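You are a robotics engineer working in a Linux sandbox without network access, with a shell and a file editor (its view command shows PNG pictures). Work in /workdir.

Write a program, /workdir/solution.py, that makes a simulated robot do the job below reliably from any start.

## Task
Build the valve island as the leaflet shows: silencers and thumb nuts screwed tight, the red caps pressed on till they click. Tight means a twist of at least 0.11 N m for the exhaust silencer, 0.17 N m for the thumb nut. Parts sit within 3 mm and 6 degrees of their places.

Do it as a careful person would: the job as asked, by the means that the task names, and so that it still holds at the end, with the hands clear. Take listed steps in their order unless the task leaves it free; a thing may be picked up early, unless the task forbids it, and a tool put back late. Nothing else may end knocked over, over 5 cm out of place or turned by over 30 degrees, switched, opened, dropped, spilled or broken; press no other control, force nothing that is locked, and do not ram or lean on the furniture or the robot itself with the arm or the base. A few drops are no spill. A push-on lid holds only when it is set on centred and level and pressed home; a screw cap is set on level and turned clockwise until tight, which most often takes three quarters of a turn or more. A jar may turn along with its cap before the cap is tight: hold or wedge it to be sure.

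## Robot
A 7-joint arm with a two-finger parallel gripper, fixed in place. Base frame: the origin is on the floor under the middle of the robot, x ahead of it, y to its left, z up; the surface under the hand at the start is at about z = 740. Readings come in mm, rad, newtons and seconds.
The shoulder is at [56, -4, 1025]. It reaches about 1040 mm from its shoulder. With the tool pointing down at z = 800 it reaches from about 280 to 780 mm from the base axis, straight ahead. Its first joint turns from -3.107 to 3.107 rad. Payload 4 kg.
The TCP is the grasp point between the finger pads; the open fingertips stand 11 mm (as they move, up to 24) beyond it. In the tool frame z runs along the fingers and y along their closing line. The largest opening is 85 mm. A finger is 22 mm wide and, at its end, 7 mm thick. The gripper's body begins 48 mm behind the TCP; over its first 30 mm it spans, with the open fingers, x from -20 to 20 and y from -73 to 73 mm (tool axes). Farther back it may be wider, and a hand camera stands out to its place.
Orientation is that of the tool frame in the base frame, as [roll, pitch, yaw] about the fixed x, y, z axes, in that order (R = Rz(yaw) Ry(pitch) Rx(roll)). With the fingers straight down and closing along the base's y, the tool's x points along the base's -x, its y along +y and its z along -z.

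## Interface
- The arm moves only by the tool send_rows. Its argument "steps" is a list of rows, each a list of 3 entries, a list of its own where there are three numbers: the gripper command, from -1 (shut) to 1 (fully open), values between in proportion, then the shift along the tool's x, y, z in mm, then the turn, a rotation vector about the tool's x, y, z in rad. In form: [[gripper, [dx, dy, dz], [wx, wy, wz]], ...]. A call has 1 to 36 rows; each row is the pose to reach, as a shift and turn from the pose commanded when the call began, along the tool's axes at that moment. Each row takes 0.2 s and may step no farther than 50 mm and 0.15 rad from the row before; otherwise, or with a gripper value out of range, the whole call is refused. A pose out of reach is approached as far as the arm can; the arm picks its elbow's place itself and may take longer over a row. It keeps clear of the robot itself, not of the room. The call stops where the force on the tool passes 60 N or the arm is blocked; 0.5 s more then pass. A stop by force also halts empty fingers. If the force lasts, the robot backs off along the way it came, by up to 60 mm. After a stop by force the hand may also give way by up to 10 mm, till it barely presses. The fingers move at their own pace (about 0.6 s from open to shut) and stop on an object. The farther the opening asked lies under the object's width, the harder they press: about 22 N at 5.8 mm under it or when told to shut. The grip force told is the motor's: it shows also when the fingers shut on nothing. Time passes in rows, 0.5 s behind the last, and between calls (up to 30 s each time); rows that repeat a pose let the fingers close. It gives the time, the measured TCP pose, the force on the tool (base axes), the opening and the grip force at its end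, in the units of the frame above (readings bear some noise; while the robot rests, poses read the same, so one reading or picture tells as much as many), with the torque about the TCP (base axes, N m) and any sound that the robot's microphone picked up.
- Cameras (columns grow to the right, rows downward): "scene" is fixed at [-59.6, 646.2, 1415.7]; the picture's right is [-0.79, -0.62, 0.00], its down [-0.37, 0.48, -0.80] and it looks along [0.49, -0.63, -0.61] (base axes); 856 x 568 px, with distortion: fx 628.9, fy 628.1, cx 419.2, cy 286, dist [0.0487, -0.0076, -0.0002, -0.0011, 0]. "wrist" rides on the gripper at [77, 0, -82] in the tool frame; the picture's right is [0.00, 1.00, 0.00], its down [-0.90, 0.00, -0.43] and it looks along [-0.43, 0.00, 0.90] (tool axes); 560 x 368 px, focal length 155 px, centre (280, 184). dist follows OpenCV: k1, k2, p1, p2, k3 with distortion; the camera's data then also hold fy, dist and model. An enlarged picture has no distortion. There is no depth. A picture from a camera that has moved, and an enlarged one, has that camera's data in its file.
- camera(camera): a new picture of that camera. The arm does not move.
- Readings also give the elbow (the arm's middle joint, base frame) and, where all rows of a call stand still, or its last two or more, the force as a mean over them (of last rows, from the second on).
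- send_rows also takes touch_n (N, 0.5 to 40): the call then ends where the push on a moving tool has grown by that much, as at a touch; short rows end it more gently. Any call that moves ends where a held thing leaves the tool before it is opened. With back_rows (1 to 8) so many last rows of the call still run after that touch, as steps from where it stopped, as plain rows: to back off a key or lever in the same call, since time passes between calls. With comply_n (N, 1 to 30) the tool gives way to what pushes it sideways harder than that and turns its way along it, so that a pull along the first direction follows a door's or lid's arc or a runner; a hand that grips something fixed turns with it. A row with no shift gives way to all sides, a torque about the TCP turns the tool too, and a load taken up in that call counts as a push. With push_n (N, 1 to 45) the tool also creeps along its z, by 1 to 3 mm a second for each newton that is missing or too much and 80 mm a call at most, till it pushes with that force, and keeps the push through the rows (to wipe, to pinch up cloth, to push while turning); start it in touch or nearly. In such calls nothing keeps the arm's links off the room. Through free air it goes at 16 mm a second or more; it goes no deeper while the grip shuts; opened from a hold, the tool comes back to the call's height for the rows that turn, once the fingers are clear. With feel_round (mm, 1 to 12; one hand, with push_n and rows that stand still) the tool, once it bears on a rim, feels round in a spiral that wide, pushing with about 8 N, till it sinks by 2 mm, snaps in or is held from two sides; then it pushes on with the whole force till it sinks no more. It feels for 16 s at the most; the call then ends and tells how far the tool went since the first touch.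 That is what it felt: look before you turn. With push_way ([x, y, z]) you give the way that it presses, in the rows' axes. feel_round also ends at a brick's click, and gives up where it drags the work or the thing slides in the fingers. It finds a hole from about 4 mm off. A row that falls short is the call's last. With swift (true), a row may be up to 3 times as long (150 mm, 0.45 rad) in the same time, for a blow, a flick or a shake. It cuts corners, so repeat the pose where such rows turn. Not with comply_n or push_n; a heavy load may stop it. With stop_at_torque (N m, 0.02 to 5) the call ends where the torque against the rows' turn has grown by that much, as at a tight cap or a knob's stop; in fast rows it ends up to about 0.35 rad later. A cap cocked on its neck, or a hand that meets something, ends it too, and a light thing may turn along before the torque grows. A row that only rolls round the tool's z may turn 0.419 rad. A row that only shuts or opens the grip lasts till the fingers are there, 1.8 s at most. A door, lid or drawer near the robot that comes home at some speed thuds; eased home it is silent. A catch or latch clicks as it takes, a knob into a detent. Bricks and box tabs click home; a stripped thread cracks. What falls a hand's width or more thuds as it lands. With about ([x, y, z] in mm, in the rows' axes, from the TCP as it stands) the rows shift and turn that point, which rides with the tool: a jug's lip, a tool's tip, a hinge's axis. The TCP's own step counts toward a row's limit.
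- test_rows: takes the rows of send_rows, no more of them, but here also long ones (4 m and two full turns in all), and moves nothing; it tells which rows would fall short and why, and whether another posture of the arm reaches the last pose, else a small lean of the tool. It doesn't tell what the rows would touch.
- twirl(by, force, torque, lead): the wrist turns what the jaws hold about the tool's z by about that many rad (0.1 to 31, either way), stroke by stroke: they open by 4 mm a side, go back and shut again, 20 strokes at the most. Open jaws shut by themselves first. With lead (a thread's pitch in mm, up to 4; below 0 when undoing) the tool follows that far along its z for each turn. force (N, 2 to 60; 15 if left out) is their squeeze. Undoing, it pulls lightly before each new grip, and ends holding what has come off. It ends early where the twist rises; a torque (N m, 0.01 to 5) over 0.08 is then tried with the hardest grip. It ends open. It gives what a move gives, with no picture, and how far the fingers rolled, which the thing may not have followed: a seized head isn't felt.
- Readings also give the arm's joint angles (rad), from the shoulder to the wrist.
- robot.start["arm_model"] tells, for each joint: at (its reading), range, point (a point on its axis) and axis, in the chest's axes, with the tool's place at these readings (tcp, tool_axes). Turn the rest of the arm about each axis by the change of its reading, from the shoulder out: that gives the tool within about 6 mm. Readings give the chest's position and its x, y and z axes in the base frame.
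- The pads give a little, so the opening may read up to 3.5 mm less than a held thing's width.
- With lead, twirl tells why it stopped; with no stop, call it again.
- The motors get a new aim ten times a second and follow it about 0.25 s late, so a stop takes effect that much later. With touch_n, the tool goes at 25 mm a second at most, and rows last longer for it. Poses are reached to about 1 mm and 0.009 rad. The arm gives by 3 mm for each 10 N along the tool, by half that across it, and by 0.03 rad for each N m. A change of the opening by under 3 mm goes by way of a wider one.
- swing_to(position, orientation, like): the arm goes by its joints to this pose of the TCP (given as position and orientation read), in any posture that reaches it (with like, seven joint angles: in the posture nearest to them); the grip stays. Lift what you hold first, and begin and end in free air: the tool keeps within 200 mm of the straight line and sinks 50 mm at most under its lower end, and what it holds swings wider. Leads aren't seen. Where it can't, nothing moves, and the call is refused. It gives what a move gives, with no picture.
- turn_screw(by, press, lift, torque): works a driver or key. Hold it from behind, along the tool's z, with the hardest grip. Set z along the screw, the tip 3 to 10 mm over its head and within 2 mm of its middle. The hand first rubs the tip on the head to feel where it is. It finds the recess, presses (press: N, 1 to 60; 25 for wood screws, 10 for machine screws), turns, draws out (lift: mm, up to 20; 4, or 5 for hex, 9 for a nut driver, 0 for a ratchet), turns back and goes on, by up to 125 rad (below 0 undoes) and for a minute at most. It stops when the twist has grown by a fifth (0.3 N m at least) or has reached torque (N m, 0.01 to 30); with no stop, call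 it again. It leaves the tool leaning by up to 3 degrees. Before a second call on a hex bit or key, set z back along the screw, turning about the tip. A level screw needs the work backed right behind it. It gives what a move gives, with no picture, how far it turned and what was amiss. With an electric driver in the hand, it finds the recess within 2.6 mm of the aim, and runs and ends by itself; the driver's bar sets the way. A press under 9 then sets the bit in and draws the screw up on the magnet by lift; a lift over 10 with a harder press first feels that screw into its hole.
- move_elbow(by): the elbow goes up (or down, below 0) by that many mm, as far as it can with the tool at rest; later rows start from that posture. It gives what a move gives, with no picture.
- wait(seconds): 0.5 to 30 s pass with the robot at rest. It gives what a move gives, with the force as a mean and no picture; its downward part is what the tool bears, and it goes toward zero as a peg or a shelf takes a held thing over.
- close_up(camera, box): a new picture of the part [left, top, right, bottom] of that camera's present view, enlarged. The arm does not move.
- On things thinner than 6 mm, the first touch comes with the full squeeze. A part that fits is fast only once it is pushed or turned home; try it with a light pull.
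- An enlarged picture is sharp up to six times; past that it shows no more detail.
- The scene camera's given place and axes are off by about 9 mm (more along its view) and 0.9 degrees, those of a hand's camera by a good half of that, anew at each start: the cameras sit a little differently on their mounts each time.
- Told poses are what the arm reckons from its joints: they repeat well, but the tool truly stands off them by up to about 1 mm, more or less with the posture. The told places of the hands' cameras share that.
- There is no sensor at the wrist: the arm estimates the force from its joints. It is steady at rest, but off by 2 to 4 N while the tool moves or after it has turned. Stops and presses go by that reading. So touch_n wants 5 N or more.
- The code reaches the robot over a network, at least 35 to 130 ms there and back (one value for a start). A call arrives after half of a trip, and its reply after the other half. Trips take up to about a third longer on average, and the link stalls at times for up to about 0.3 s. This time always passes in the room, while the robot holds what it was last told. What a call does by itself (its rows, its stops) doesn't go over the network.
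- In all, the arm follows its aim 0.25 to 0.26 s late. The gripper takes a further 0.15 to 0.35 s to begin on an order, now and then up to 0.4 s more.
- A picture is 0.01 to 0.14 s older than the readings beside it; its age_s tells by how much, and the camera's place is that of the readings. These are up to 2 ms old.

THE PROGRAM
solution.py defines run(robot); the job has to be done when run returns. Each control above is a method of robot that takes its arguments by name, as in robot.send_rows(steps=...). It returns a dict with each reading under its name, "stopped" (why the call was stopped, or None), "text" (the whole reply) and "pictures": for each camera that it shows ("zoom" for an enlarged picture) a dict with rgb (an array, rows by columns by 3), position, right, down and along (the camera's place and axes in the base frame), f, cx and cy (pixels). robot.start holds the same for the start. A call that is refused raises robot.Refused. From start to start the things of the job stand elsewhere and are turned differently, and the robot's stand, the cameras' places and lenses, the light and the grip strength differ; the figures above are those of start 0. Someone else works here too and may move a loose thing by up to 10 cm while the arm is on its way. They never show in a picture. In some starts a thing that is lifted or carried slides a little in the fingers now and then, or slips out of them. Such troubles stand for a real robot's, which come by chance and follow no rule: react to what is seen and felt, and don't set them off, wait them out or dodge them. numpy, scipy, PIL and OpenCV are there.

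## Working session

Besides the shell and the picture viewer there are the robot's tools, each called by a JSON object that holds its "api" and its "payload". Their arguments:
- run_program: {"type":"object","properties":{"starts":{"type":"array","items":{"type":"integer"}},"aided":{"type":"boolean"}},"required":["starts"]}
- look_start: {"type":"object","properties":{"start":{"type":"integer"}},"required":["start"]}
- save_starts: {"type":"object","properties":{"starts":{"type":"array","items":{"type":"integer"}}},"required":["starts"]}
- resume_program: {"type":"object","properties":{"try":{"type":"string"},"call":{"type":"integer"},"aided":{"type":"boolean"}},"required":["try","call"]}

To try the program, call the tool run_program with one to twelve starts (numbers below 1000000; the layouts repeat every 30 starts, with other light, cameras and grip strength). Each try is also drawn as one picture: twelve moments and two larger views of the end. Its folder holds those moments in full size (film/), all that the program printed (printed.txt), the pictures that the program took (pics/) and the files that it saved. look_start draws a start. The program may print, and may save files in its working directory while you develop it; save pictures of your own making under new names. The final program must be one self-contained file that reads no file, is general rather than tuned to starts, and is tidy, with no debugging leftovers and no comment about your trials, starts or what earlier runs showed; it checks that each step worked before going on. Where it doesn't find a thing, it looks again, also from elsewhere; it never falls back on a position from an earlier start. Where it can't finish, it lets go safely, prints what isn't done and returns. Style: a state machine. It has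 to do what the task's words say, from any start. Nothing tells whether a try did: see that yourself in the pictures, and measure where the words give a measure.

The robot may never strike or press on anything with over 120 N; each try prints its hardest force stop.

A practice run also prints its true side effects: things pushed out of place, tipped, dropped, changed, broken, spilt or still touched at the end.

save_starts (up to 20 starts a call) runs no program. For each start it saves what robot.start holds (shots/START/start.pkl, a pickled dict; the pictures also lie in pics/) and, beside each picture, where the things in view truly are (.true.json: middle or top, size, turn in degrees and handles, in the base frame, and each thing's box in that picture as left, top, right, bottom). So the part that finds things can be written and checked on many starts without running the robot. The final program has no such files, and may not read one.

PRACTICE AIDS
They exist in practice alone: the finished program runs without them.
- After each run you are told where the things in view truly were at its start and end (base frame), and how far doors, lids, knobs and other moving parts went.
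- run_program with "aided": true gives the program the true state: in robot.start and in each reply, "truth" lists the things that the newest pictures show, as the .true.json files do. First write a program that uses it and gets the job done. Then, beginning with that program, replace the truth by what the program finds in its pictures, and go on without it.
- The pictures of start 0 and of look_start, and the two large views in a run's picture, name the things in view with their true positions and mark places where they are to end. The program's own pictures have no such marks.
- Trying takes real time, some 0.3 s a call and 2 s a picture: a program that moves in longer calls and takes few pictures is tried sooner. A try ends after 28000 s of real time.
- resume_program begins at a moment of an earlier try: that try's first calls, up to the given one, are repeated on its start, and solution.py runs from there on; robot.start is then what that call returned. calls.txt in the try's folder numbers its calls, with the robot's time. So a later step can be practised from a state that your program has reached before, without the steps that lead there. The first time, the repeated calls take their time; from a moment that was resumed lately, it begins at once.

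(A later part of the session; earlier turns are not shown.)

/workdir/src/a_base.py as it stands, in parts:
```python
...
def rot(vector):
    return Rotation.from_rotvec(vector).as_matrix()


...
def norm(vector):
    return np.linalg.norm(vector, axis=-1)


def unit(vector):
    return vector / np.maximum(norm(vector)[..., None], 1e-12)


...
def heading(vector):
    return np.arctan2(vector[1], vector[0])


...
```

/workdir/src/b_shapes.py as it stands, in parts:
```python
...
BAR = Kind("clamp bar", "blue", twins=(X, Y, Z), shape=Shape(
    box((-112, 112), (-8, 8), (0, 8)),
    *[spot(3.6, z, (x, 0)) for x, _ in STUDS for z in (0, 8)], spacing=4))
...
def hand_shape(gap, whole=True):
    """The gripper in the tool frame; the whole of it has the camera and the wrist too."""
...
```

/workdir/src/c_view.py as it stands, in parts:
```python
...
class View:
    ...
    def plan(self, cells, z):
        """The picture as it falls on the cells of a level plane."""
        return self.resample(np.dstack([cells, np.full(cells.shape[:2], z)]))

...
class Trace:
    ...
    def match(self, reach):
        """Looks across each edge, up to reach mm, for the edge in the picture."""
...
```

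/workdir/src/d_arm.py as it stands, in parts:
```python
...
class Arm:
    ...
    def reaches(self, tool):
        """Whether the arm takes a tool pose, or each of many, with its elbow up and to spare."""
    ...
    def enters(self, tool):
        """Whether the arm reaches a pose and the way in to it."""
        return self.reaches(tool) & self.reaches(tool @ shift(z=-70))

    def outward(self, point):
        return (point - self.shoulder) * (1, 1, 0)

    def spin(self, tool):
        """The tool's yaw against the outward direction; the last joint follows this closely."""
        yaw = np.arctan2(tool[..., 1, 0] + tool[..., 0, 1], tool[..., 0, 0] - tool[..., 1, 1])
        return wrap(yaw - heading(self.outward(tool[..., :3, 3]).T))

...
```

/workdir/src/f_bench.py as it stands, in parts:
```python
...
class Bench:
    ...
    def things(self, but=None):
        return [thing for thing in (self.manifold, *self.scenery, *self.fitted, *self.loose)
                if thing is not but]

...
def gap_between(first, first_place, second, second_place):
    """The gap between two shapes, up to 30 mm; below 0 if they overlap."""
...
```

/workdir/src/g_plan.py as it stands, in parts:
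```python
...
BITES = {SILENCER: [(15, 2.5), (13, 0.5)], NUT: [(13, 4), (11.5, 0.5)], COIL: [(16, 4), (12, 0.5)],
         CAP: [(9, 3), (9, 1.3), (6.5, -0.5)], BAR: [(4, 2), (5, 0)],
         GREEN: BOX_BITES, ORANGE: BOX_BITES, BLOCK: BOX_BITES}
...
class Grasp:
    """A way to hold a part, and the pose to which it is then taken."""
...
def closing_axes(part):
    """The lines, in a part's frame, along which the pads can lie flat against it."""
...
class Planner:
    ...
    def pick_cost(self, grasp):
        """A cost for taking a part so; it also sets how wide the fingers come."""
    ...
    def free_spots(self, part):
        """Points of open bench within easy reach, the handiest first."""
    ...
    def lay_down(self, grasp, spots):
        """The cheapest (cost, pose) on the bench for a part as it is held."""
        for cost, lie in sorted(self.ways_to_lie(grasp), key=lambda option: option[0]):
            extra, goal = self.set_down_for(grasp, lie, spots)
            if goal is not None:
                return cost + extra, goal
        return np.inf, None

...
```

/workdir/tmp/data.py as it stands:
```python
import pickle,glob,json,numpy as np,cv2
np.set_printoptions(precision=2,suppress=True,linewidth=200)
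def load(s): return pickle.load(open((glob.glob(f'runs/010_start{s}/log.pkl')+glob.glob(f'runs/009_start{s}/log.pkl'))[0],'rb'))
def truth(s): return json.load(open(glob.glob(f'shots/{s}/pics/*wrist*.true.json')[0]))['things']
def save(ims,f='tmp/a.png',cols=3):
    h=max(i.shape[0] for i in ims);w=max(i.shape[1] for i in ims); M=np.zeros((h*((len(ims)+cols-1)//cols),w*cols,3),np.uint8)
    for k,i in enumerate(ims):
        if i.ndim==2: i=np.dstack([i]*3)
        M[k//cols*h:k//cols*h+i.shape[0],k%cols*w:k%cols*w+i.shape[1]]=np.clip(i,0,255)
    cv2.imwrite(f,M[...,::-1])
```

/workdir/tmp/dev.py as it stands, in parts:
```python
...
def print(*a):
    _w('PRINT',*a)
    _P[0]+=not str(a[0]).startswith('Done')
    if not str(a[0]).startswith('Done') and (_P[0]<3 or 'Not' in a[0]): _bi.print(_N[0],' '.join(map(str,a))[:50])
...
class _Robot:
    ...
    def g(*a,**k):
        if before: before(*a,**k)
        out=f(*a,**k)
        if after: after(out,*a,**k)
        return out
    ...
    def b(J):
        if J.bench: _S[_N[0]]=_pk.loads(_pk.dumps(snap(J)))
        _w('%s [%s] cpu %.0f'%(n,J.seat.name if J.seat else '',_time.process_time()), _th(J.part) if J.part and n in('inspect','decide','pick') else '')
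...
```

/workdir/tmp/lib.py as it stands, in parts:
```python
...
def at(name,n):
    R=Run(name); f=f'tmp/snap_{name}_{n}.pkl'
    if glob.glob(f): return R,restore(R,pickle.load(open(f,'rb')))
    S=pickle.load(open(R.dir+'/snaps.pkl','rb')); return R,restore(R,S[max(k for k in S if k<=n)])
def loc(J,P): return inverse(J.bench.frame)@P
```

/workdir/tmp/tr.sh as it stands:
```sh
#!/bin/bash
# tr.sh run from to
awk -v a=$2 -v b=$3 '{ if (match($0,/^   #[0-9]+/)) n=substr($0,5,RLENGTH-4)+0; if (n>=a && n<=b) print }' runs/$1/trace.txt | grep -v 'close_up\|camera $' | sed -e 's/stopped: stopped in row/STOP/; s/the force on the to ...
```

{"api": "run_program", "payload": {"starts": [1,2,4,5,8,11,13,14,15,16,17,18], "aided": true}}

```text
start 1: the program ran to its end; ended at 651 s after 310 calls; force stops 0; side effects: none; picture: runs/015_start1/film.png
truly, at the start (base frame, mm): green air valve middle [190.0, 765.0, 771.0], turned -54.0 degrees; solenoid coil middle [376.0, 573.0, 756.0], turned -47.0 degrees; green air valve middle [411.0, 326.0, 771.0], turned -159.0 degrees; solenoid coil middle [162.0, 460.0, 752.0], turned -151.0 degrees; orange air valve middle [249.0, 617.0, 775.0], turned -96.0 degrees; solenoid coil middle [335.0, 375.0, 752.0], turned -64.0 degrees; orange air valve middle [611.0, 467.0, 771.0], turned 118.0 degrees; solenoid coil middle [275.0, 818.0, 752.0], turned 70.0 degrees; blanking block middle [554.0, 196.0, 754.0], turned 161.0 degrees; clamp bar middle [750.0, 186.0, 760.0], turned -53.0 degrees; coil cap middle [293.0, 748.0, 750.0], turned -119.0 degrees; coil cap middle [321.0, 581.0, 750.0], turned 139.0 degrees; coil cap middle [111.0, 691.0, 746.0], turned -79.0 degrees; coil cap middle [37.0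, 593.0, 746.0], turned -54.0 degrees; exhaust silencer middle [451.0, 284.0, 761.0], turned 67.0 degrees; thumb nut middle [723.0, 361.0, 749.0], turned 23.0 degrees
truly, at the end (base frame, mm): green air valve middle [483.0, 292.0, 771.0], turned -96.0 degrees; solenoid coil middle [376.0, 573.0, 756.0], turned -47.0 degrees; green air valve middle [466.0, 404.0, 802.0], turned -45.0 degrees; solenoid coil middle [162.0, 460.0, 752.0], turned -151.0 degrees; orange air valve middle [249.0, 617.0, 775.0], turned -96.0 degrees; solenoid coil middle [335.0, 375.0, 752.0], turned -64.0 degrees; orange air valve middle [611.0, 467.0, 771.0], turned 118.0 degrees; solenoid coil middle [275.0, 818.0, 752.0], turned 70.0 degrees; blanking block middle [554.0, 196.0, 754.0], turned 161.0 degrees; clamp bar middle [750.0, 186.0, 760.0], turned -53.0 degrees; coil cap middle [293.0, 748.0, 750.0], turned -119.0 degrees; coil cap middle [321.0, 581.0, 750.0], turned 139.0 degrees; coil cap middle [111.0, 691.0, 746.0], turned -79.0 degrees; coil cap middle [37.0, 593.0, 746.0], turned -54.0 degrees; exhaust silencer middle [422.0, 460.0, 784.0], turned 114.0 degrees; thumb nut middle [723.0, 361.0, 749.0], turned 23.0 degrees
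139 carry: the held thing left the tool (injected)
147 check: the green valve in pocket 4 is not in its p
310 Not done: green valve in pocket 4, orange valve in

start 2: the program ran to its end; ended at 768 s after 373 calls; force stops 0; side effects: none; picture: runs/015_start2/film.png
truly, at the start (base frame, mm): green air valve middle [236.0, 248.0, 771.0], turned -90.0 degrees; solenoid coil middle [456.0, 511.0, 752.0], turned 72.0 degrees; green air valve middle [235.0, 386.0, 771.0], turned 21.0 degrees; solenoid coil middle [105.0, 375.0, 752.0], turned 158.0 degrees; orange air valve middle [122.0, 563.0, 775.0], turned 137.0 degrees; solenoid coil middle [543.0, 405.0, 752.0], turned -27.0 degrees; orange air valve middle [-30.0, 604.0, 750.0], turned -24.0 degrees; solenoid coil middle [161.0, 650.0, 756.0], turned 47.0 degrees; blanking block middle [524.0, -50.0, 754.0], turned -92.0 degrees; clamp bar middle [633.0, 84.0, 760.0], turned -39.0 degrees; coil cap middle [188.0, 810.0, 746.0], turned -173.0 degrees; coil cap middle [136.0, 617.0, 750.0], turned 130.0 degrees; coil cap middle [160.0, 701.0, 750.0], turned -144.0 degrees; coil cap middle [384.0, 471.0, 746.0], turned 28.0 degrees; exhaust silencer middle [450.0, 156.0, 761.0], turned -31.0 degrees; thumb nut middle [360.0, 234.0, 749.0], turned -141.0 degrees
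truly, at the end (base frame, mm): green air valve middle [434.0, 295.0, 802.0], turned -45.0 degrees; solenoid coil middle [456.0, 511.0, 752.0], turned 72.0 degrees; green air valve middle [359.0, 369.0, 802.0], turned -45.0 degrees; solenoid coil middle [105.0, 375.0, 752.0], turned 158.0 degrees; orange air valve middle [340.0, 408.0, 802.0], turned -1.0 degrees; solenoid coil middle [543.0, 405.0, 752.0], turned -27.0 degrees; orange air valve middle [302.0, 302.0, 750.0], turned -124.0 degrees; solenoid coil middle [161.0, 650.0, 756.0], turned 47.0 degrees; blanking block middle [524.0, -50.0, 754.0], turned -92.0 degrees; clamp bar middle [633.0, 84.0, 760.0], turned -39.0 degrees; coil cap middle [188.0, 810.0, 746.0], turned -173.0 degrees; coil cap middle [136.0, 617.0, 750.0], turned 130.0 degrees; coil cap middle [160.0, 701.0, 750.0], turned -144.0 degrees; coil cap middle [384.0, 471.0, 746.0], turned 28.0 degrees; exhaust silencer middle [513.0, 226.0, 784.0], turned -13.0 degrees; thumb nut middle [373.0, 227.0, 749.0], turned -148.0 degrees
64 tighten: the silencer in port 1 jams above its sea
135 carry: the held thing left the tool (injected)
373 Not done: orange valve in pocket 2, orange valve i

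start 4: the program ran to its end; ended at 1010 s after 653 calls; force stops 0; side effects: none; picture: runs/015_start4/film.png
truly, at the start (base frame, mm): green air valve middle [268.0, 635.0, 775.0], turned 174.0 degrees; solenoid coil middle [274.0, 345.0, 752.0], turned 65.0 degrees; green air valve middle [409.0, 591.0, 771.0], turned 45.0 degrees; solenoid coil middle [200.0, 624.0, 756.0], turned -150.0 degrees; orange air valve middle [204.0, 736.0, 775.0], turned -136.0 degrees; solenoid coil middle [189.0, 318.0, 752.0], turned 136.0 degrees; orange air valve middle [409.0, 458.0, 771.0], turned 100.0 degrees; solenoid coil middle [142.0, 490.0, 756.0], turned -130.0 degrees; blanking block middle [713.0, 4.0, 754.0], turned -124.0 degrees; clamp bar middle [655.0, 223.0, 760.0], turned -41.0 degrees; coil cap middle [161.0, 660.0, 750.0], turned 40.0 degrees; coil cap middle [8.0, 717.0, 746.0], turned 87.0 degrees; coil cap middle [84.0, 418.0, 746.0], turned 172.0 degrees; coil cap middle [203.0, 248.0, 746.0], turned -125.0 degrees; exhaust silencer middle [550.0, 415.0, 761.0], turned 61.0 degrees; thumb nut middle [795.0, 321.0, 749.0], turned 171.0 degrees
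truly, at the end (base frame, mm): green air valve middle [434.0, 295.0, 802.0], turned -45.0 degrees; solenoid coil middle [274.0, 345.0, 752.0], turned 65.0 degrees; green air valve middle [360.0, 370.0, 802.0], turned -45.0 degrees; solenoid coil middle [200.0, 624.0, 756.0], turned -150.0 degrees; orange air valve middle [458.0, 270.0, 802.0], turned -45.0 degrees; solenoid coil middle [189.0, 318.0, 752.0], turned 136.0 degrees; orange air valve middle [385.0, 345.0, 802.0], turned -45.0 degrees; solenoid coil middle [142.0, 490.0, 756.0], turned -130.0 degrees; blanking block middle [525.0, 351.0, 750.0], turned -116.0 degrees; clamp bar middle [366.0, 136.0, 744.0], turned 26.0 degrees; coil cap middle [161.0, 660.0, 750.0], turned 40.0 degrees; coil cap middle [8.0, 717.0, 746.0], turned 87.0 degrees; coil cap middle [84.0, 418.0, 746.0], turned 172.0 degrees; coil cap middle [203.0, 248.0, 746.0], turned -125.0 degrees; exhaust silencer middle [316.0, 424.0, 784.0], turned 78.0 degrees; thumb nut middle [795.0, 321.0, 749.0], turned 171.0 degrees
195 carry: the held thing left the tool (injected)
653 Not done: clamp bar on the studs, thumb nut on stu

start 5: the program ran to its end; ended at 1343 s after 588 calls; force stops 0; side effects: none; picture: runs/015_start5/film.png
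truly, at the start (base frame, mm): green air valve middle [608.0, 1.0, 771.0], turned -108.0 degrees; solenoid coil middle [587.0, -54.0, 752.0], turned -118.0 degrees; green air valve middle [555.0, 137.0, 775.0], turned -10.0 degrees; solenoid coil middle [640.0, 165.0, 752.0], turned 75.0 degrees; orange air valve middle [361.0, -178.0, 771.0], turned -147.0 degrees; solenoid coil middle [436.0, 133.0, 756.0], turned -9.0 degrees; orange air valve middle [287.0, 254.0, 771.0], turned 35.0 degrees; solenoid coil middle [650.0, 60.0, 752.0], turned 42.0 degrees; blanking block middle [473.0, -345.0, 754.0], turned 148.0 degrees; clamp bar middle [571.0, -426.0, 760.0], turned -80.0 degrees; coil cap middle [653.0, 211.0, 746.0], turned 99.0 degrees; coil cap middle [295.0, -30.0, 746.0], turned -5.0 degrees; coil cap middle [497.0, 382.0, 746.0], turned 163.0 degrees; coil cap middle [520.0, 287.0, 750.0], turned -93.0 degrees; exhaust silencer middle [567.0, -137.0, 761.0], turned 41.0 degrees; thumb nut middle [327.0, -355.0, 749.0], turned -145.0 degrees
truly, at the end (base frame, mm): green air valve middle [464.0, -43.0, 802.0], turned -90.0 degrees; solenoid coil middle [478.0, -44.0, 811.0], turned -163.0 degrees; green air valve middle [465.0, -148.0, 802.0], turned -90.0 degrees; solenoid coil middle [478.0, -149.0, 811.0], turned 30.0 degrees; orange air valve middle [465.0, -78.0, 802.0], turned -90.0 degrees; solenoid coil middle [478.0, -79.0, 811.0], turned -174.0 degrees; orange air valve middle [464.0, -184.0, 802.0], turned -90.0 degrees; solenoid coil middle [477.0, -184.0, 811.0], turned 54.0 degrees; blanking block middle [464.0, -113.0, 785.0], turned 90.0 degrees; clamp bar middle [451.0, -114.0, 803.0], turned -90.0 degrees; coil cap middle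 [477.0, -43.0, 831.0], turned 53.0 degrees; coil cap middle [366.0, -123.0, 748.0], turned -36.0 degrees; coil cap middle [478.0, -78.0, 831.0], turned 58.0 degrees; coil cap middle [593.0, -30.0, 748.0], turned -11.0 degrees; exhaust silencer middle [472.0, 27.0, 784.0], turned 56.0 degrees; thumb nut middle [450.0, -12.0, 816.0], turned -146.0 degrees
407 carry: the held thing left the tool (injected)
415 check: the coil on valve 4 is not in its place
588 Not done: red cap on valve 4, red cap on valve 5

start 8: the program ran to its end; ended at 817 s after 330 calls; force stops 0; side effects: none; picture: runs/015_start8/film.png
truly, at the start (base frame, mm): green air valve middle [263.0, 291.0, 771.0], turned -132.0 degrees; solenoid coil middle [315.0, 501.0, 756.0], turned 179.0 degrees; green air valve middle [171.0, 363.0, 771.0], turned 9.0 degrees; solenoid coil middle [300.0, 321.0, 752.0], turned 123.0 degrees; orange air valve middle [414.0, 673.0, 771.0], turned -53.0 degrees; solenoid coil middle [62.0, 489.0, 752.0], turned 47.0 degrees; orange air valve middle [334.0, 255.0, 771.0], turned 87.0 degrees; solenoid coil middle [490.0, 439.0, 752.0], turned -115.0 degrees; blanking block middle [583.0, -20.0, 754.0], turned -122.0 degrees; clamp bar middle [811.0, 132.0, 760.0], turned -37.0 degrees; coil cap middle [297.0, 398.0, 746.0], turned -138.0 degrees; coil cap middle [157.0, 484.0, 750.0], turned -4.0 degrees; coil cap middle [482.0, 197.0, 746.0], turned 26.0 degrees; coil cap middle [171.0, 528.0, 750.0], turned -178.0 degrees; exhaust silencer middle [664.0, 169.0, 761.0], turned -123.0 degrees; thumb nut middle [779.0, -39.0, 749.0], turned -173.0 degrees
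truly, at the end (base frame, mm): green air valve middle [500.0, 281.0, 807.0], turned -59.0 degrees; solenoid coil middle [315.0, 501.0, 756.0], turned 179.0 degrees; green air valve middle [430.0, 368.0, 802.0], turned -45.0 degrees; solenoid coil middle [300.0, 321.0, 752.0], turned 123.0 degrees; orange air valve middle [414.0, 673.0, 771.0], turned -53.0 degrees; solenoid coil middle [62.0, 489.0, 752.0], turned 47.0 degrees; orange air valve middle [334.0, 255.0, 771.0], turned 87.0 degrees; solenoid coil middle [490.0, 439.0, 752.0], turned -115.0 degrees; blanking block middle [583.0, -20.0, 754.0], turned -122.0 degrees; clamp bar middle [811.0, 132.0, 760.0], turned -37.0 degrees; coil cap middle [297.0, 398.0, 746.0], turned -138.0 degrees; coil cap middle [157.0, 484.0, 750.0], turned -4.0 degrees; coil cap middle [482.0, 197.0, 746.0], turned 26.0 degrees; coil cap middle [171.0, 528.0, 750.0], turned -178.0 degrees; exhaust silencer middle [584.0, 226.0, 784.0], turned -46.0 degrees; thumb nut middle [779.0, -39.0, 749.0], turned -173.0 degrees
43 carry: the held thing left the tool (injected)
51 check: the silencer in port 1 is not in its place
330 Not done: green valve in pocket 4, orange valve in

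start 11: the program ran to its end; ended at 611 s after 238 calls; force stops 0; side effects: none; picture: runs/015_start11/film.png
truly, at the start (base frame, mm): green air valve middle [324.0, 55.0, 771.0], turned 166.0 degrees; solenoid coil middle [341.0, 305.0, 756.0], turned -138.0 degrees; green air valve middle [510.0, 298.0, 775.0], turned 111.0 degrees; solenoid coil middle [589.0, 113.0, 752.0], turned 49.0 degrees; orange air valve middle [432.0, 291.0, 775.0], turned 93.0 degrees; solenoid coil middle [660.0, 312.0, 752.0], turned 1.0 degrees; orange air valve middle [301.0, 194.0, 771.0], turned -10.0 degrees; solenoid coil middle [387.0, 342.0, 756.0], turned -150.0 degrees; blanking block middle [450.0, -406.0, 754.0], turned -27.0 degrees; clamp bar middle [668.0, -331.0, 760.0], turned -102.0 degrees; coil cap middle [419.0, 517.0, 746.0], turned 115.0 degrees; coil cap middle [561.0, 69.0, 746.0], turned -89.0 degrees; coil cap middle [474.0, 521.0, 746.0], turned 13.0 degrees; coil cap middle [553.0, 174.0, 746.0], turned 133.0 degrees; exhaust silencer middle [566.0, -221.0, 761.0], turned -5.0 degrees; thumb nut middle [388.0, -39.0, 749.0], turned 175.0 degrees
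truly, at the end (base frame, mm): green air valve middle [465.0, 57.0, 802.0], turned -90.0 degrees; solenoid coil middle [341.0, 305.0, 756.0], turned -138.0 degrees; green air valve middle [465.0, -48.0, 802.0], turned -90.0 degrees; solenoid coil middle [589.0, 113.0, 752.0], turned 49.0 degrees; orange air valve middle [465.0, -83.0, 802.0], turned -90.0 degrees; solenoid coil middle [660.0, 312.0, 752.0], turned 1.0 degrees; orange air valve middle [465.0, 22.0, 802.0], turned -90.0 degrees; solenoid coil middle [387.0, 342.0, 756.0], turned -150.0 degrees; blanking block middle [596.0, -352.0, 754.0], turned -30.0 degrees; clamp bar middle [668.0, -331.0, 760.0], turned -102.0 degrees; coil cap middle [419.0, 517.0, 746.0], turned 115.0 degrees; coil cap middle [561.0, 69.0, 746.0], turned -89.0 degrees; coil cap middle [474.0, 521.0, 746.0], turned 13.0 degrees; coil cap middle [553.0, 174.0, 746.0], turned 133.0 degrees; exhaust silencer middle [473.0, -153.0, 784.0], turned 11.0 degrees; thumb nut middle [388.0, -39.0, 749.0], turned 175.0 degrees
164 carry: the held thing left the tool (injected)
198 carry: the held thing left the tool (injected)
238 Not done: blanking block in pocket 3, clamp bar on

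start 13: the program ran to its end; ended at 975 s after 590 calls; force stops 0; side effects: none; picture: runs/015_start13/film.png
truly, at the start (base frame, mm): green air valve middle [363.0, 735.0, 771.0], turned -57.0 degrees; solenoid coil middle [215.0, 397.0, 752.0], turned 47.0 degrees; green air valve middle [137.0, 634.0, 775.0], turned 50.0 degrees; solenoid coil middle [235.0, 322.0, 752.0], turned 172.0 degrees; orange air valve middle [368.0, 513.0, 771.0], turned 67.0 degrees; solenoid coil middle [-74.0, 560.0, 752.0], turned 132.0 degrees; orange air valve middle [-91.0, 662.0, 771.0], turned -161.0 degrees; solenoid coil middle [291.0, 296.0, 752.0], turned -146.0 degrees; blanking block middle [577.0, -64.0, 754.0], turned 52.0 degrees; clamp bar middle [664.0, 135.0, 760.0], turned -69.0 degrees; coil cap middle [298.0, 539.0, 746.0], turned -109.0 degrees; coil cap middle [155.0, 308.0, 746.0], turned -157.0 degrees; coil cap middle [145.0, 723.0, 750.0], turned 52.0 degrees; coil cap middle [-40.0, 512.0, 746.0], turned -105.0 degrees; exhaust silencer middle [658.0, 300.0, 761.0], turned 28.0 degrees; thumb nut middle [283.0, 207.0, 749.0], turned 0.0 degrees
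truly, at the end (base frame, mm): green air valve middle [398.0, 330.0, 802.0], turned -45.0 degrees; solenoid coil middle [215.0, 397.0, 752.0], turned 47.0 degrees; green air valve middle [323.0, 404.0, 802.0], turned -45.0 degrees; solenoid coil middle [235.0, 322.0, 752.0], turned 172.0 degrees; orange air valve middle [349.0, 379.0, 802.0], turned -45.0 degrees; solenoid coil middle [-74.0, 560.0, 752.0], turned 132.0 degrees; orange air valve middle [423.0, 306.0, 802.0], turned -45.0 degrees; solenoid coil middle [291.0, 296.0, 752.0], turned -146.0 degrees; blanking block middle [374.0, 355.0, 785.0], turned 135.0 degrees; clamp bar middle [639.0, 268.0, 744.0], turned 25.0 degrees; coil cap middle [298.0, 539.0, 746.0], turned -109.0 degrees; coil cap middle [155.0, 308.0, 746.0], turned -157.0 degrees; coil cap middle [145.0, 723.0, 750.0], turned 52.0 degrees; coil cap middle [-40.0, 512.0, 746.0], turned -105.0 degrees; exhaust silencer middle [478.0, 262.0, 784.0], turned 28.0 degrees; thumb nut middle [283.0, 207.0, 749.0], turned 0.0 degrees
361 set_down: stopped in row 7: the held thing left th
402 grip: the clamp bar is not between the fingers
590 Not done: clamp bar on the studs, thumb nut on stu

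start 14: the program ran to its end; ended at 510 s after 222 calls; force stops 0; side effects: none; picture: runs/015_start14/film.png
truly, at the start (base frame, mm): green air valve middle [40.0, 625.0, 771.0], turned 82.0 degrees; solenoid coil middle [362.0, 458.0, 752.0], turned 137.0 degrees; green air valve middle [293.0, 548.0, 775.0], turned 164.0 degrees; solenoid coil middle [137.0, 462.0, 756.0], turned 86.0 degrees; orange air valve middle [461.0, 442.0, 771.0], turned 31.0 degrees; solenoid coil middle [82.0, 508.0, 756.0], turned -65.0 degrees; orange air valve middle [320.0, 176.0, 771.0], turned -170.0 degrees; solenoid coil middle [337.0, 290.0, 752.0], turned -116.0 degrees; blanking block middle [621.0, 251.0, 754.0], turned -144.0 degrees; clamp bar middle [792.0, 143.0, 760.0], turned -78.0 degrees; coil cap middle [290.0, 281.0, 746.0], turned -43.0 degrees; coil cap middle [117.0, 661.0, 746.0], turned -15.0 degrees; coil cap middle [175.0, 438.0, 750.0], turned 30.0 degrees; coil cap middle [407.0, 473.0, 746.0], turned -143.0 degrees; exhaust silencer middle [226.0, 302.0, 761.0], turned -157.0 degrees; thumb nut middle [542.0, 280.0, 749.0], turned -26.0 degrees
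truly, at the end (base frame, mm): green air valve middle [469.0, 260.0, 802.0], turned -46.0 degrees; solenoid coil middle [362.0, 458.0, 752.0], turned 137.0 degrees; green air valve middle [395.0, 334.0, 802.0], turned -45.0 degrees; solenoid coil middle [137.0, 462.0, 756.0], turned 86.0 degrees; orange air valve middle [419.0, 310.0, 802.0], turned -45.0 degrees; solenoid coil middle [82.0, 508.0, 756.0], turned -65.0 degrees; orange air valve middle [493.0, 235.0, 802.0], turned -45.0 degrees; solenoid coil middle [337.0, 290.0, 752.0], turned -116.0 degrees; blanking block middle [444.0, 285.0, 785.0], turned 135.0 degrees; clamp bar middle [792.0, 143.0, 760.0], turned -78.0 degrees; coil cap middle [290.0, 281.0, 746.0], turned -43.0 degrees; coil cap middle [117.0, 661.0, 746.0], turned -15.0 degrees; coil cap middle [175.0, 438.0, 750.0], turned 30.0 degrees; coil cap middle [407.0, 473.0, 746.0], turned -143.0 degrees; exhaust silencer middle [351.0, 389.0, 784.0], turned -157.0 degrees; exhaust silencer middle [549.0, 191.0, 784.0], turned -172.0 degrees
189 decide: no way to take the clamp bar
193 decide: no way to take the clamp bar
222 Not done: clamp bar on the studs, thumb nut on stu

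start 15: the program ran to its end; ended at 563 s after 198 calls; force stops 0; side effects: none; picture: runs/015_start15/film.png
truly, at the start (base frame, mm): green air valve middle [233.0, 693.0, 775.0], turned -114.0 degrees; solenoid coil middle [236.0, 619.0, 756.0], turned 93.0 degrees; green air valve middle [330.0, 399.0, 771.0], turned 66.0 degrees; solenoid coil middle [439.0, 564.0, 752.0], turned -13.0 degrees; orange air valve middle [101.0, 738.0, 771.0], turned -122.0 degrees; solenoid coil middle [173.0, 620.0, 756.0], turned -80.0 degrees; orange air valve middle [239.0, 395.0, 771.0], turned 127.0 degrees; solenoid coil middle [270.0, 732.0, 756.0], turned 152.0 degrees; blanking block middle [617.0, 67.0, 754.0], turned -27.0 degrees; clamp bar middle [700.0, 294.0, 760.0], turned -38.0 degrees; coil cap middle [133.0, 636.0, 750.0], turned 32.0 degrees; coil cap middle [67.0, 703.0, 746.0], turned 146.0 degrees; coil cap middle [169.0, 479.0, 746.0], turned 163.0 degrees; coil cap middle [11.0, 589.0, 746.0], turned 10.0 degrees; exhaust silencer middle [723.0, 90.0, 761.0], turned -152.0 degrees; thumb nut middle [509.0, 522.0, 749.0], turned 92.0 degrees
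truly, at the end (base frame, mm): green air valve middle [453.0, 399.0, 807.0], turned -51.0 degrees; solenoid coil middle [236.0, 619.0, 756.0], turned 93.0 degrees; green air valve middle [394.0, 475.0, 802.0], turned -45.0 degrees; solenoid coil middle [439.0, 564.0, 752.0], turned -13.0 degrees; orange air valve middle [101.0, 738.0, 771.0], turned -122.0 degrees; solenoid coil middle [173.0, 620.0, 756.0], turned -80.0 degrees; orange air valve middle [239.0, 395.0, 771.0], turned 127.0 degrees; solenoid coil middle [270.0, 732.0, 756.0], turned 152.0 degrees; blanking block middle [617.0, 67.0, 754.0], turned -27.0 degrees; clamp bar middle [700.0, 294.0, 760.0], turned -38.0 degrees; coil cap middle [133.0, 636.0, 750.0], turned 32.0 degrees; coil cap middle [67.0, 703.0, 746.0], turned 146.0 degrees; coil cap middle [169.0, 479.0, 746.0], turned 163.0 degrees; coil cap middle [11.0, 589.0, 746.0], turned 10.0 degrees; exhaust silencer middle [549.0, 332.0, 784.0], turned -130.0 degrees; thumb nut middle [509.0, 522.0, 749.0], turned 92.0 degrees
48 carry: the held thing left the tool (injected)
83 carry: the held thing left the tool (injected)
198 Not done: green valve in pocket 4, orange valve in

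start 16: the program ran to its end; ended at 801 s after 305 calls; force stops 0; side effects: none; picture: runs/015_start16/film.png
truly, at the start (base frame, mm): green air valve middle [77.0, 711.0, 771.0], turned -90.0 degrees; solenoid coil middle [238.0, 717.0, 756.0], turned 43.0 degrees; green air valve middle [279.0, 554.0, 775.0], turned 41.0 degrees; solenoid coil middle [372.0, 619.0, 756.0], turned 107.0 degrees; orange air valve middle [527.0, 539.0, 771.0], turned -41.0 degrees; solenoid coil middle [225.0, 479.0, 756.0], turned 128.0 degrees; orange air valve middle [510.0, 594.0, 771.0], turned -11.0 degrees; solenoid coil middle [107.0, 501.0, 752.0], turned 2.0 degrees; blanking block middle [723.0, 28.0, 754.0], turned 128.0 degrees; clamp bar middle [717.0, 185.0, 760.0], turned -57.0 degrees; coil cap middle [313.0, 344.0, 746.0], turned 14.0 degrees; coil cap middle [333.0, 273.0, 746.0], turned 164.0 degrees; coil cap middle [222.0, 578.0, 750.0], turned -67.0 degrees; coil cap middle [581.0, 447.0, 746.0], turned -120.0 degrees; exhaust silencer middle [681.0, 359.0, 761.0], turned 89.0 degrees; thumb nut middle [499.0, 106.0, 749.0], turned 69.0 degrees
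truly, at the end (base frame, mm): green air valve middle [77.0, 711.0, 771.0], turned -90.0 degrees; solenoid coil middle [238.0, 717.0, 756.0], turned 43.0 degrees; green air valve middle [279.0, 554.0, 775.0], turned 41.0 degrees; solenoid coil middle [372.0, 619.0, 756.0], turned 107.0 degrees; orange air valve middle [527.0, 539.0, 771.0], turned -41.0 degrees; solenoid coil middle [225.0, 479.0, 756.0], turned 128.0 degrees; orange air valve middle [510.0, 594.0, 771.0], turned -11.0 degrees; solenoid coil middle [107.0, 501.0, 752.0], turned 2.0 degrees; clamp bar middle [484.0, 210.0, 744.0], turned -169.0 degrees; coil cap middle [313.0, 344.0, 746.0], turned 14.0 degrees; coil cap middle [333.0, 273.0, 746.0], turned 164.0 degrees; coil cap middle [222.0, 578.0, 750.0], turned -67.0 degrees; coil cap middle [581.0, 447.0, 746.0], turned -120.0 degrees; exhaust silencer middle [386.0, 495.0, 784.0], turned 124.0 degrees; thumb nut middle [499.0, 106.0, 749.0], turned 69.0 degrees; exhaust silencer middle [584.0, 297.0, 784.0], turned 142.0 degrees
130 pick: something is in the way
141 pick: something is in the way
305 Not done: silencer in port 2, green valve in pocke

start 17: the program ran to its end; ended at 628 s after 250 calls; force stops 0; side effects: none; picture: runs/015_start17/film.png
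truly, at the start (base frame, mm): green air valve middle [75.0, 614.0, 775.0], turned -117.0 degrees; solenoid coil middle [400.0, 819.0, 752.0], turned -153.0 degrees; green air valve middle [176.0, 645.0, 775.0], turned -124.0 degrees; solenoid coil middle [203.0, 594.0, 756.0], turned 155.0 degrees; orange air valve middle [389.0, 371.0, 771.0], turned 1.0 degrees; solenoid coil middle [311.0, 646.0, 756.0], turned -118.0 degrees; orange air valve middle [438.0, 570.0, 771.0], turned 129.0 degrees; solenoid coil middle [564.0, 433.0, 752.0], turned -107.0 degrees; blanking block middle [346.0, 297.0, 754.0], turned 169.0 degrees; clamp bar middle [672.0, 227.0, 760.0], turned -72.0 degrees; coil cap middle [58.0, 795.0, 746.0], turned 170.0 degrees; coil cap middle [498.0, 782.0, 746.0], turned -46.0 degrees; coil cap middle [470.0, 504.0, 746.0], turned 24.0 degrees; coil cap middle [279.0, 318.0, 746.0], turned -79.0 degrees; exhaust silencer middle [771.0, 348.0, 761.0], turned -95.0 degrees; thumb nut middle [611.0, 526.0, 749.0], turned -141.0 degrees
truly, at the end (base frame, mm): green air valve middle [469.0, 401.0, 802.0], turned -45.0 degrees; solenoid coil middle [400.0, 819.0, 752.0], turned -153.0 degrees; green air valve middle [395.0, 475.0, 802.0], turned -45.0 degrees; solenoid coil middle [203.0, 594.0, 756.0], turned 155.0 degrees; orange air valve middle [420.0, 450.0, 802.0], turned -45.0 degrees; solenoid coil middle [311.0, 646.0, 756.0], turned -118.0 degrees; orange air valve middle [494.0, 376.0, 802.0], turned -45.0 degrees; solenoid coil middle [564.0, 433.0, 752.0], turned -107.0 degrees; blanking block middle [444.0, 425.0, 785.0], turned -45.0 degrees; clamp bar middle [438.0, 397.0, 803.0], turned -46.0 degrees; coil cap middle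 [58.0, 795.0, 746.0], turned 170.0 degrees; coil cap middle [498.0, 782.0, 746.0], turned -46.0 degrees; coil cap middle [470.0, 504.0, 746.0], turned 24.0 degrees; coil cap middle [279.0, 318.0, 746.0], turned -79.0 degrees; exhaust silencer middle [549.0, 332.0, 784.0], turned -125.0 degrees; thumb nut middle [611.0, 526.0, 749.0], turned -141.0 degrees
211 carry: the held thing left the tool (injected)
250 Not done: clamp bar on the studs, thumb nut on stu

start 18: the program ran to its end; ended at 1574 s after 660 calls; force stops 0; side effects: none; picture: runs/015_start18/film.png
truly, at the start (base frame, mm): green air valve middle [284.0, 581.0, 775.0], turned -80.0 degrees; solenoid coil middle [375.0, 551.0, 756.0], turned 3.0 degrees; green air valve middle [290.0, 419.0, 775.0], turned -136.0 degrees; solenoid coil middle [479.0, 671.0, 752.0], turned -124.0 degrees; orange air valve middle [145.0, 438.0, 775.0], turned -31.0 degrees; solenoid coil middle [356.0, 220.0, 752.0], turned 77.0 degrees; orange air valve middle [425.0, 50.0, 771.0], turned 99.0 degrees; solenoid coil middle [320.0, 139.0, 752.0], turned 23.0 degrees; blanking block middle [478.0, 97.0, 754.0], turned 82.0 degrees; clamp bar middle [768.0, 86.0, 760.0], turned -48.0 degrees; coil cap middle [31.0, 459.0, 746.0], turned -54.0 degrees; coil cap middle [558.0, 366.0, 746.0], turned 99.0 degrees; coil cap middle [197.0, 592.0, 750.0], turned 112.0 degrees; coil cap middle [297.0, 290.0, 746.0], turned -111.0 degrees; exhaust silencer middle [525.0, -11.0, 761.0], turned -53.0 degrees; thumb nut middle [657.0, -101.0, 749.0], turned -8.0 degrees
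truly, at the end (base frame, mm): green air valve middle [504.0, 224.0, 802.0], turned -45.0 degrees; solenoid coil middle [513.0, 233.0, 811.0], turned -57.0 degrees; green air valve middle [429.0, 298.0, 802.0], turned -45.0 degrees; solenoid coil middle [538.0, 208.0, 811.0], turned 146.0 degrees; orange air valve middle [529.0, 199.0, 802.0], turned -45.0 degrees; solenoid coil middle [439.0, 307.0, 811.0], turned 47.0 degrees; orange air valve middle [455.0, 273.0, 802.0], turned -45.0 degrees; solenoid coil middle [464.0, 282.0, 811.0], turned -22.0 degrees; blanking block middle [479.0, 248.0, 785.0], turned -45.0 degrees; clamp bar middle [470.0, 238.0, 803.0], turned -45.0 degrees; coil cap middle [464.0, 282.0, 831.0], turned -144.0 degrees; coil cap middle [513.0, 233.0, 831.0], turned 67.0 degrees; coil cap middle [517.0, 275.0, 748.0], turned -103.0 degrees; coil cap middle [439.0, 307.0, 831.0], turned -111.0 degrees; exhaust silencer middle [584.0, 155.0, 784.0], turned -37.0 degrees; thumb nut middle [541.0, 167.0, 816.0], turned 45.0 degrees
460 carry: the held thing left the tool (injected)
469 check: the red cap on valve 1 is not in its place
660 Not done: red cap on valve 5
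```

```bash
cd /workdir; cat > tmp/ev.sh <<'E'
#!/bin/bash
# ev.sh run from to : events only
awk -v a=${2:-0} -v b=${3:-9999} '{ if (match($0,/^   #[0-9]+/)) n=substr($0,5,RLENGTH-4)+0; if (n>=a && n<=b && ($0 ~ /^INJECT|^PRINT|ASKEW|^decide|final False|^search|^unload|Traceback|Error/) && $0 !~ /PRINT Done/) print n,$0 }' runs/$1/trace.txt | sed -e 's/ cpu [0-9]*//; s/\.0\([],]\)/\1/g; s/, /,/g; s/PRINT //; s/ *GRASP final False/ >/; s/decide \[[^]]*\]/d/; s/search \[[^]]*\]/s/' | cut -c1-${4:-95}
E
chmod +x tmp/ev.sh; tmp/ev.sh 015_start14 180 200; tmp/ev.sh 015_start16 0 310 | head -50; grep -m1 BENCH runs/015_start1[46]/trace.txt | sed 's/\.0//g; s/, /,/g'
```

```text
189 d clamp bar 0.88 [347,146,-15]
189 decide: no way to take the clamp bar
193 d clamp bar 0.86 [346,146,-15]
193 decide: no way to take the clamp bar
197 d clamp bar 0.89 [346,146,-15]
197 decide: no way to take the clamp bar
34 d silencer 0.83 [165,120,-31]
34 > open 35 tilt 7 goal [130,90,-31] up 1.0
49 d silencer 0.81 [130,91,-31]
80 d silencer 0.81 [314,112,-31]
80 > open 35 tilt 15 goal [130,90,-31] up 1.0
82 s 
89 d silencer(L) 0.90 [249,75,-16]
89 > open 38 tilt 7 goal [130,90,-31] up 1.0
106 d silencer(L) 0.91 [249,74,-16]
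106 > open 29 tilt 0 goal [130,-125,-31] up 1.0
123 d silencer(L) 0.91 [249,74,-16]
123 > open 29 tilt 0 goal [20,-120,-16] up -0.2
125 d silencer(L) 0.91 [249,75,-16]
125 > open 29 tilt 7 goal [20,-120,-16] up -0.2
130 pick: something is in the way
136 d silencer(L) 0.91 [249,75,-16]
136 > open 29 tilt 7 goal [20,-120,-16] up -0.2
141 pick: something is in the way
147 d silencer(L) 0.92 [249,75,-16]
147 > open 29 tilt 7 goal [20,-120,-16] up -0.2
152 pick: something is in the way
158 d silencer(L) 0.91 [249,75,-16]
158 > open 29 tilt 7 goal [20,-120,-16] up -0.2
177 d silencer(L) 0.89 [20,-120,-16]
177 > open 35 tilt 45 goal [40,-125,-31] up 1.0
196 d silencer 0.78 [40,-125,-31]
224 tighten: the arm fell short
234 tighten: the arm fell short
244 tighten: the arm fell short
254 tighten: the arm fell short
264 tighten: the arm fell short
274 tighten: the arm fell short
284 tighten: the arm fell short
294 tighten: the arm fell short
304 tighten: the arm fell short
305 Not done: silencer in port 2,green valve in pocket 1,green valve in pocket 4,orange valve i
runs/015_start14/trace.txt:  BENCH [444.1,284.3,769.4] tray 0.89 [-339,5,-31]; bin 0.51 [-478,236,-31]; leaflet 0.73 [-95,178,-31]; blanking block 0.86 [148,102,-31]; clamp bar 0.76 [348,148,-31]; coil 0.92 [-181,64,-31]; coil 0.83 [-80,-72,-31]; coil 0.78 [-343,-92,-27]; coil 0.77 [-414,-99,-27]; green valve 0.91 [-293,79,-27]; green valve 0.91 [-526,-45,-31]; holder 0.83 [266,-81,-31]; orange valve 0.83 [-11,-165,-31]; orange valve 0.88 [-100,122,-31]; red cap 0.96 [-299,-82,-27]; red cap 0.94 [-160,107,-31]; red cap 0.96 [-106,-112,-31]; red cap 0.93 [-498,35,-31]; silencer 0.86 [233,5,-31]; silencer 0.90 [-167,-142,-31]; thumb nut 0.85 [137,-179,-31]; thumb nut 0.95 [72,66,-31]; unknown thing 00 [547,436,-31]; unknown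 thing 00 [487,412,-31]; unknown thing 00 [345,348,-31]; unknown thing 00 [-600,291,-31]
runs/015_start16/trace.txt:  BENCH [480.2,389.5,770.5] tray 0.81 [-338,6,-31]; bin 0.54 [-476,236,-31]; leaflet 0.67 [-25,242,-31]; bar rest 10 [313,23,-31]; blanking block 0.74 [429,-84,-31]; clamp bar 0.90 [313,23,-15]; coil 0.80 [-238,86,-27]; coil 0.72 [-243,-117,-27]; coil 0.81 [-342,-185,-31]; coil 0.89 [-402,61,-27]; green valve 0.83 [-257,-26,-27]; green valve 0.86 [-511,-57,-31]; holder 0.80 [267,-80,-31]; orange valve 0.64 [-72,139,-31]; orange valve 0.75 [-122,166,-31]; red cap 0.77 [-315,-49,-27]; red cap 0.84 [32,112,-31]; red cap 0.87 [-85,-151,-31]; red cap 0.82 [-20,-187,-31]; silencer 0.75 [165,121,-31]; silencer 0.72 [314,112,-31]; thumb nut 0.81 [221,107,-31]; thumb nut 0.82 [215,-187,-31]; unknown thing 00 [513,391,-31]; unknown thing 00 [345,348,-31]; unknown thing 00 [-600,288,-31]
```

```bash
cd /workdir && tmp/tr.sh 015_start16 205 236 190; cat > tmp/t.py <<'E'
exec(open('tmp/lib.py').read())
R,J=at('015_start14',189); b=J.bench; part=J.part
print(norm(J.arm.outward(part.middle)),np.degrees(heading(loc(J,part.place)[:,0])))
for axis in closing_axes(part):
  for tilt in np.radians([0,7,-7,15,-15,25,-25]):
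    down=-part.place[2,:3]; g=Grasp(part,axis,rot(tilt*axis)@unit(down-axis*(down@axis)),BITES[BAR][0]); h=hand_shape(29)
    print(axis,'%.0f'%np.degrees(tilt),J.arm.reaches(g.tool),J.arm.enters(g.tool),'%.1f'%J.arm.spin(g.tool),J.plan.pick_cost(g),[(t.kind.name,round(float(gap_between(h,g.tool,t.shape,t.place)),1)) for t in b.things() if gap_between(h,g.tool,t.shape,t.place)<10],len(J.plan.free_spots(part)),J.plan.lay_down(g,J.plan.free_spots(part))[0])
E
python3 tmp/t.py
```

```text
   #205 t437 14  [140.5,8.3,66.7] gap 21.7 F [0.1,0.1,-2.4] j3 0.79 j7 -2.72
   #206 t439 move_ 0 {'by': 200} [140.4,8.1,66.6] gap 21.7 F [-0.3,0.7,-2.1] j3 0.14 j7 -3.05
  GAUGE silencer [-0.28,0.01,0.27] 0.000 mark 0.92
  SEAT silencer [0.1,-0.55]
insert [silencer in port 2] cpu 68 
   #208 t440 1  [140.6,8.0,61.7] gap 21.7 F [-0.5,0.2,-2.5] j3 0.15 j7 -3.05
   #209 t441 5 {'touch_n': 7} [140.3,7.9,41.1] gap 21.7 F [0.7,0.4,-0.3] j3 0.32 j7 -2.94
   #210 t444 8 {'touch_n': 7} [140.1,7.5,31.7] gap 21.7 F [-0.1,-0.8,1.8] j3 0.54 j7 -2.81 STOP 8: touch
  HEIGHT silencer 3.0 off [-0.17,-0.49]
  HEIGHT silencer 3.0 off [-0.17,-0.49]
screw_on [silencer in port 2] cpu 68 
   #211 t446 8 {'push_n': 6} [140.1,7.5,31.7] gap 21.7 F [-1.5,-1.5,5.3] j3 0.54 j7 -2.81
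   #212 t490 twirl 0 {'by': 9.42,'lead': 1.34,'torque': 0.17} [139.9,7.7,30.0] gap 32.9 F [-0.4,-0.2,0.9] j3 1.10 j7 -2.55 fingers rolled: 9.425
leave [silencer in port 2] cpu 68 
  HEIGHT silencer 1.3 off [-0.27,-0.31]
   #213 t491 1  [139.9,7.7,30.0] gap 30.8 F [-0.4,-0.3,0.8] j3 1.10 j7 -2.55
   #214 t493 4  [139.5,7.4,85.3] gap 30.8 F [-0.4,0.7,2.1] j3 1.14 j7 -2.58
check [silencer in port 2] cpu 68 
  SEATED silencer 1 0.82 [-0.18,-1.02,1.19] tilt 0.1
PRINT Done: check the silencer in port 2
tighten [silencer in port 2] cpu 68 
   #216 t496 12  [140.2,6.9,83.6] gap 32.9 F [-0.2,-1.9,2.0] j3 0.86 j7 -1.13
   #217 t498 move_ 0 {'by': 200} [139.7,7.4,84.4] gap 32.9 F [0.0,-1.0,2.0] j3 0.38 j7 -1.37
   #218 t499 2  [139.5,6.9,54.9] gap 32.9 F [0.6,-1.7,2.0] j3 0.50 j7 -1.28
   #219 t500 6 {'touch_n': 7} [140.2,6.8,28.8] gap 32.9 F [-0.5,0.1,0.4] j3 0.50 j7 -1.27
   #220 t552 twirl 0 {'by': 15.0,'lead': 1.34,'torque': 0.17} [139.7,7.5,27.4] gap 33.6 F [0.1,-0.5,1.4] j3 0.59 j7 -0.08 stopped: the twist at the wrist rose to the torque asked for fingers
   #221 t554 4  [139.7,7.0,82.5] gap 33.6 F [0.1,-1.9,2.4] j3 0.62 j7 -0.10
   #222 t558 20  [129.0,10.8,102.9] gap 33.6 F [-0.7,1.5,-2.0] j3 1.07 j7 -2.60
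   #223 t561 11  [126.5,10.6,107.6] gap 33.6 F [-1.1,2.3,-1.6] j3 1.59 j7 -3.06
   #224 t561 8  [125.2,10.5,107.8] gap 33.6 F [-0.9,1.0,-1.7] j3 1.64 j7 -3.06
PRINT tighten: the arm fell short
recover [silencer in port 2] cpu 68 
   #225 t562 1  [125.2,10.6,107.8] gap 43.5 F [-0.9,1.1,-1.8] j3 1.64 j7 -3.06
   #226 t563 3  [125.8,9.4,119.2] gap 43.5 F [-1.3,0.3,-0.4] j3 1.64 j7 -3.06
tighten [silencer in port 2] cpu 69 
   #227 t567 16  [140.6,7.4,83.7] gap 33.6 F [-1.7,-0.4,0.1] j3 1.44 j7 -0.92
   #228 t570 move_ 0 {'by': 200} [140.8,7.3,84.2] gap 33.6 F [-0.9,0.4,1.0] j3 0.21 j7 -1.45
   #229 t571 2  [139.7,7.0,53.9] gap 33.6 F [-0.1,-0.1,0.0] j3 0.33 j7 -1.38
   #230 t573 5 {'touch_n': 7} [139.3,7.3,28.4] gap 33.6 F [-1.3,-0.9,0.1] j3 0.44 j7 -1.30
   #231 t584 twirl 0 {'by': 15.0,'lead': 1.34,'torque': 0.17} [139.2,7.7,29.9] gap 32.9 F [-0.6,-0.7,0.6] j3 0.47 j7 -1.33 stopped: the twist at the wrist rose to the torque asked for finger
   #232 t586 4  [138.5,7.5,85.0] gap 32.9 F [-0.7,-0.1,-0.1] j3 0.51 j7 -1.35
   #233 t590 21  [127.8,10.0,105.2] gap 32.9 F [-0.4,1.3,-1.4] j3 1.64 j7 -3.06
   #234 t591 8  [127.9,10.0,105.5] gap 32.9 F [-0.6,1.4,-1.5] j3 1.64 j7 -3.06
PRINT tighten: the arm fell short
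recover [silencer in port 2] cpu 69 
   #235 t592 1  [127.9,10.0,105.6] gap 42.8 F [-0.6,1.5,-1.5] j3 1.64 j7 -3.06
   #236 t593 3  [128.5,9.7,122.8] gap 42.8 F [-1.0,1.9,-1.4] j3 1.70 j7 -3.06
tighten [silencer in port 2] cpu 69 
746.6166675660866 146.93471283045872
[0. 1. 0.] 0 False False -1.6 inf [('clamp bar', 6.5)] 66 0.0
[0. 1. 0.] 7 False False -1.6 inf [('clamp bar', 6.5)] 66 0.10949176164347606
[0. 1. 0.] -7 False False -1.6 inf [('clamp bar', 6.5)] 66 0.10949176164347606
[0. 1. 0.] 15 False False -1.6 inf [('clamp bar', 6.5)] 66 0.30842503432259627
[0. 1. 0.] -15 False False -1.5 inf [('clamp bar', 6.5)] 66 0.30842503432259627
[0. 1. 0.] 25 False False -1.6 inf [('clamp bar', 6.5), ('bar rest', 8.2)] 66 0.598527532688792
[0. 1. 0.] -25 False False -1.5 inf [('clamp bar', 6.5), ('bar rest', 8.2)] 66 0.598527532688792
[-0. -1. -0.] 0 False False 1.6 inf [('clamp bar', 6.5)] 66 0.0
[-0. -1. -0.] 7 False False 1.6 inf [('clamp bar', 6.5)] 66 0.10949176164347606
[-0. -1. -0.] -7 False False 1.6 inf [('clamp bar', 6.5)] 66 0.10949176164347606
[-0. -1. -0.] 15 False False 1.6 inf [('clamp bar', 6.5)] 66 0.30842503432259627
[-0. -1. -0.] -15 False False 1.6 inf [('clamp bar', 6.5)] 66 0.30842503432259627
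[-0. -1. -0.] 25 False False 1.6 inf [('clamp bar', 6.5), ('bar rest', 8.2)] 66 0.598527532688792
[-0. -1. -0.] -25 False False 1.6 inf [('clamp bar', 6.5), ('bar rest', 8.2)] 66 0.598527532688792
```

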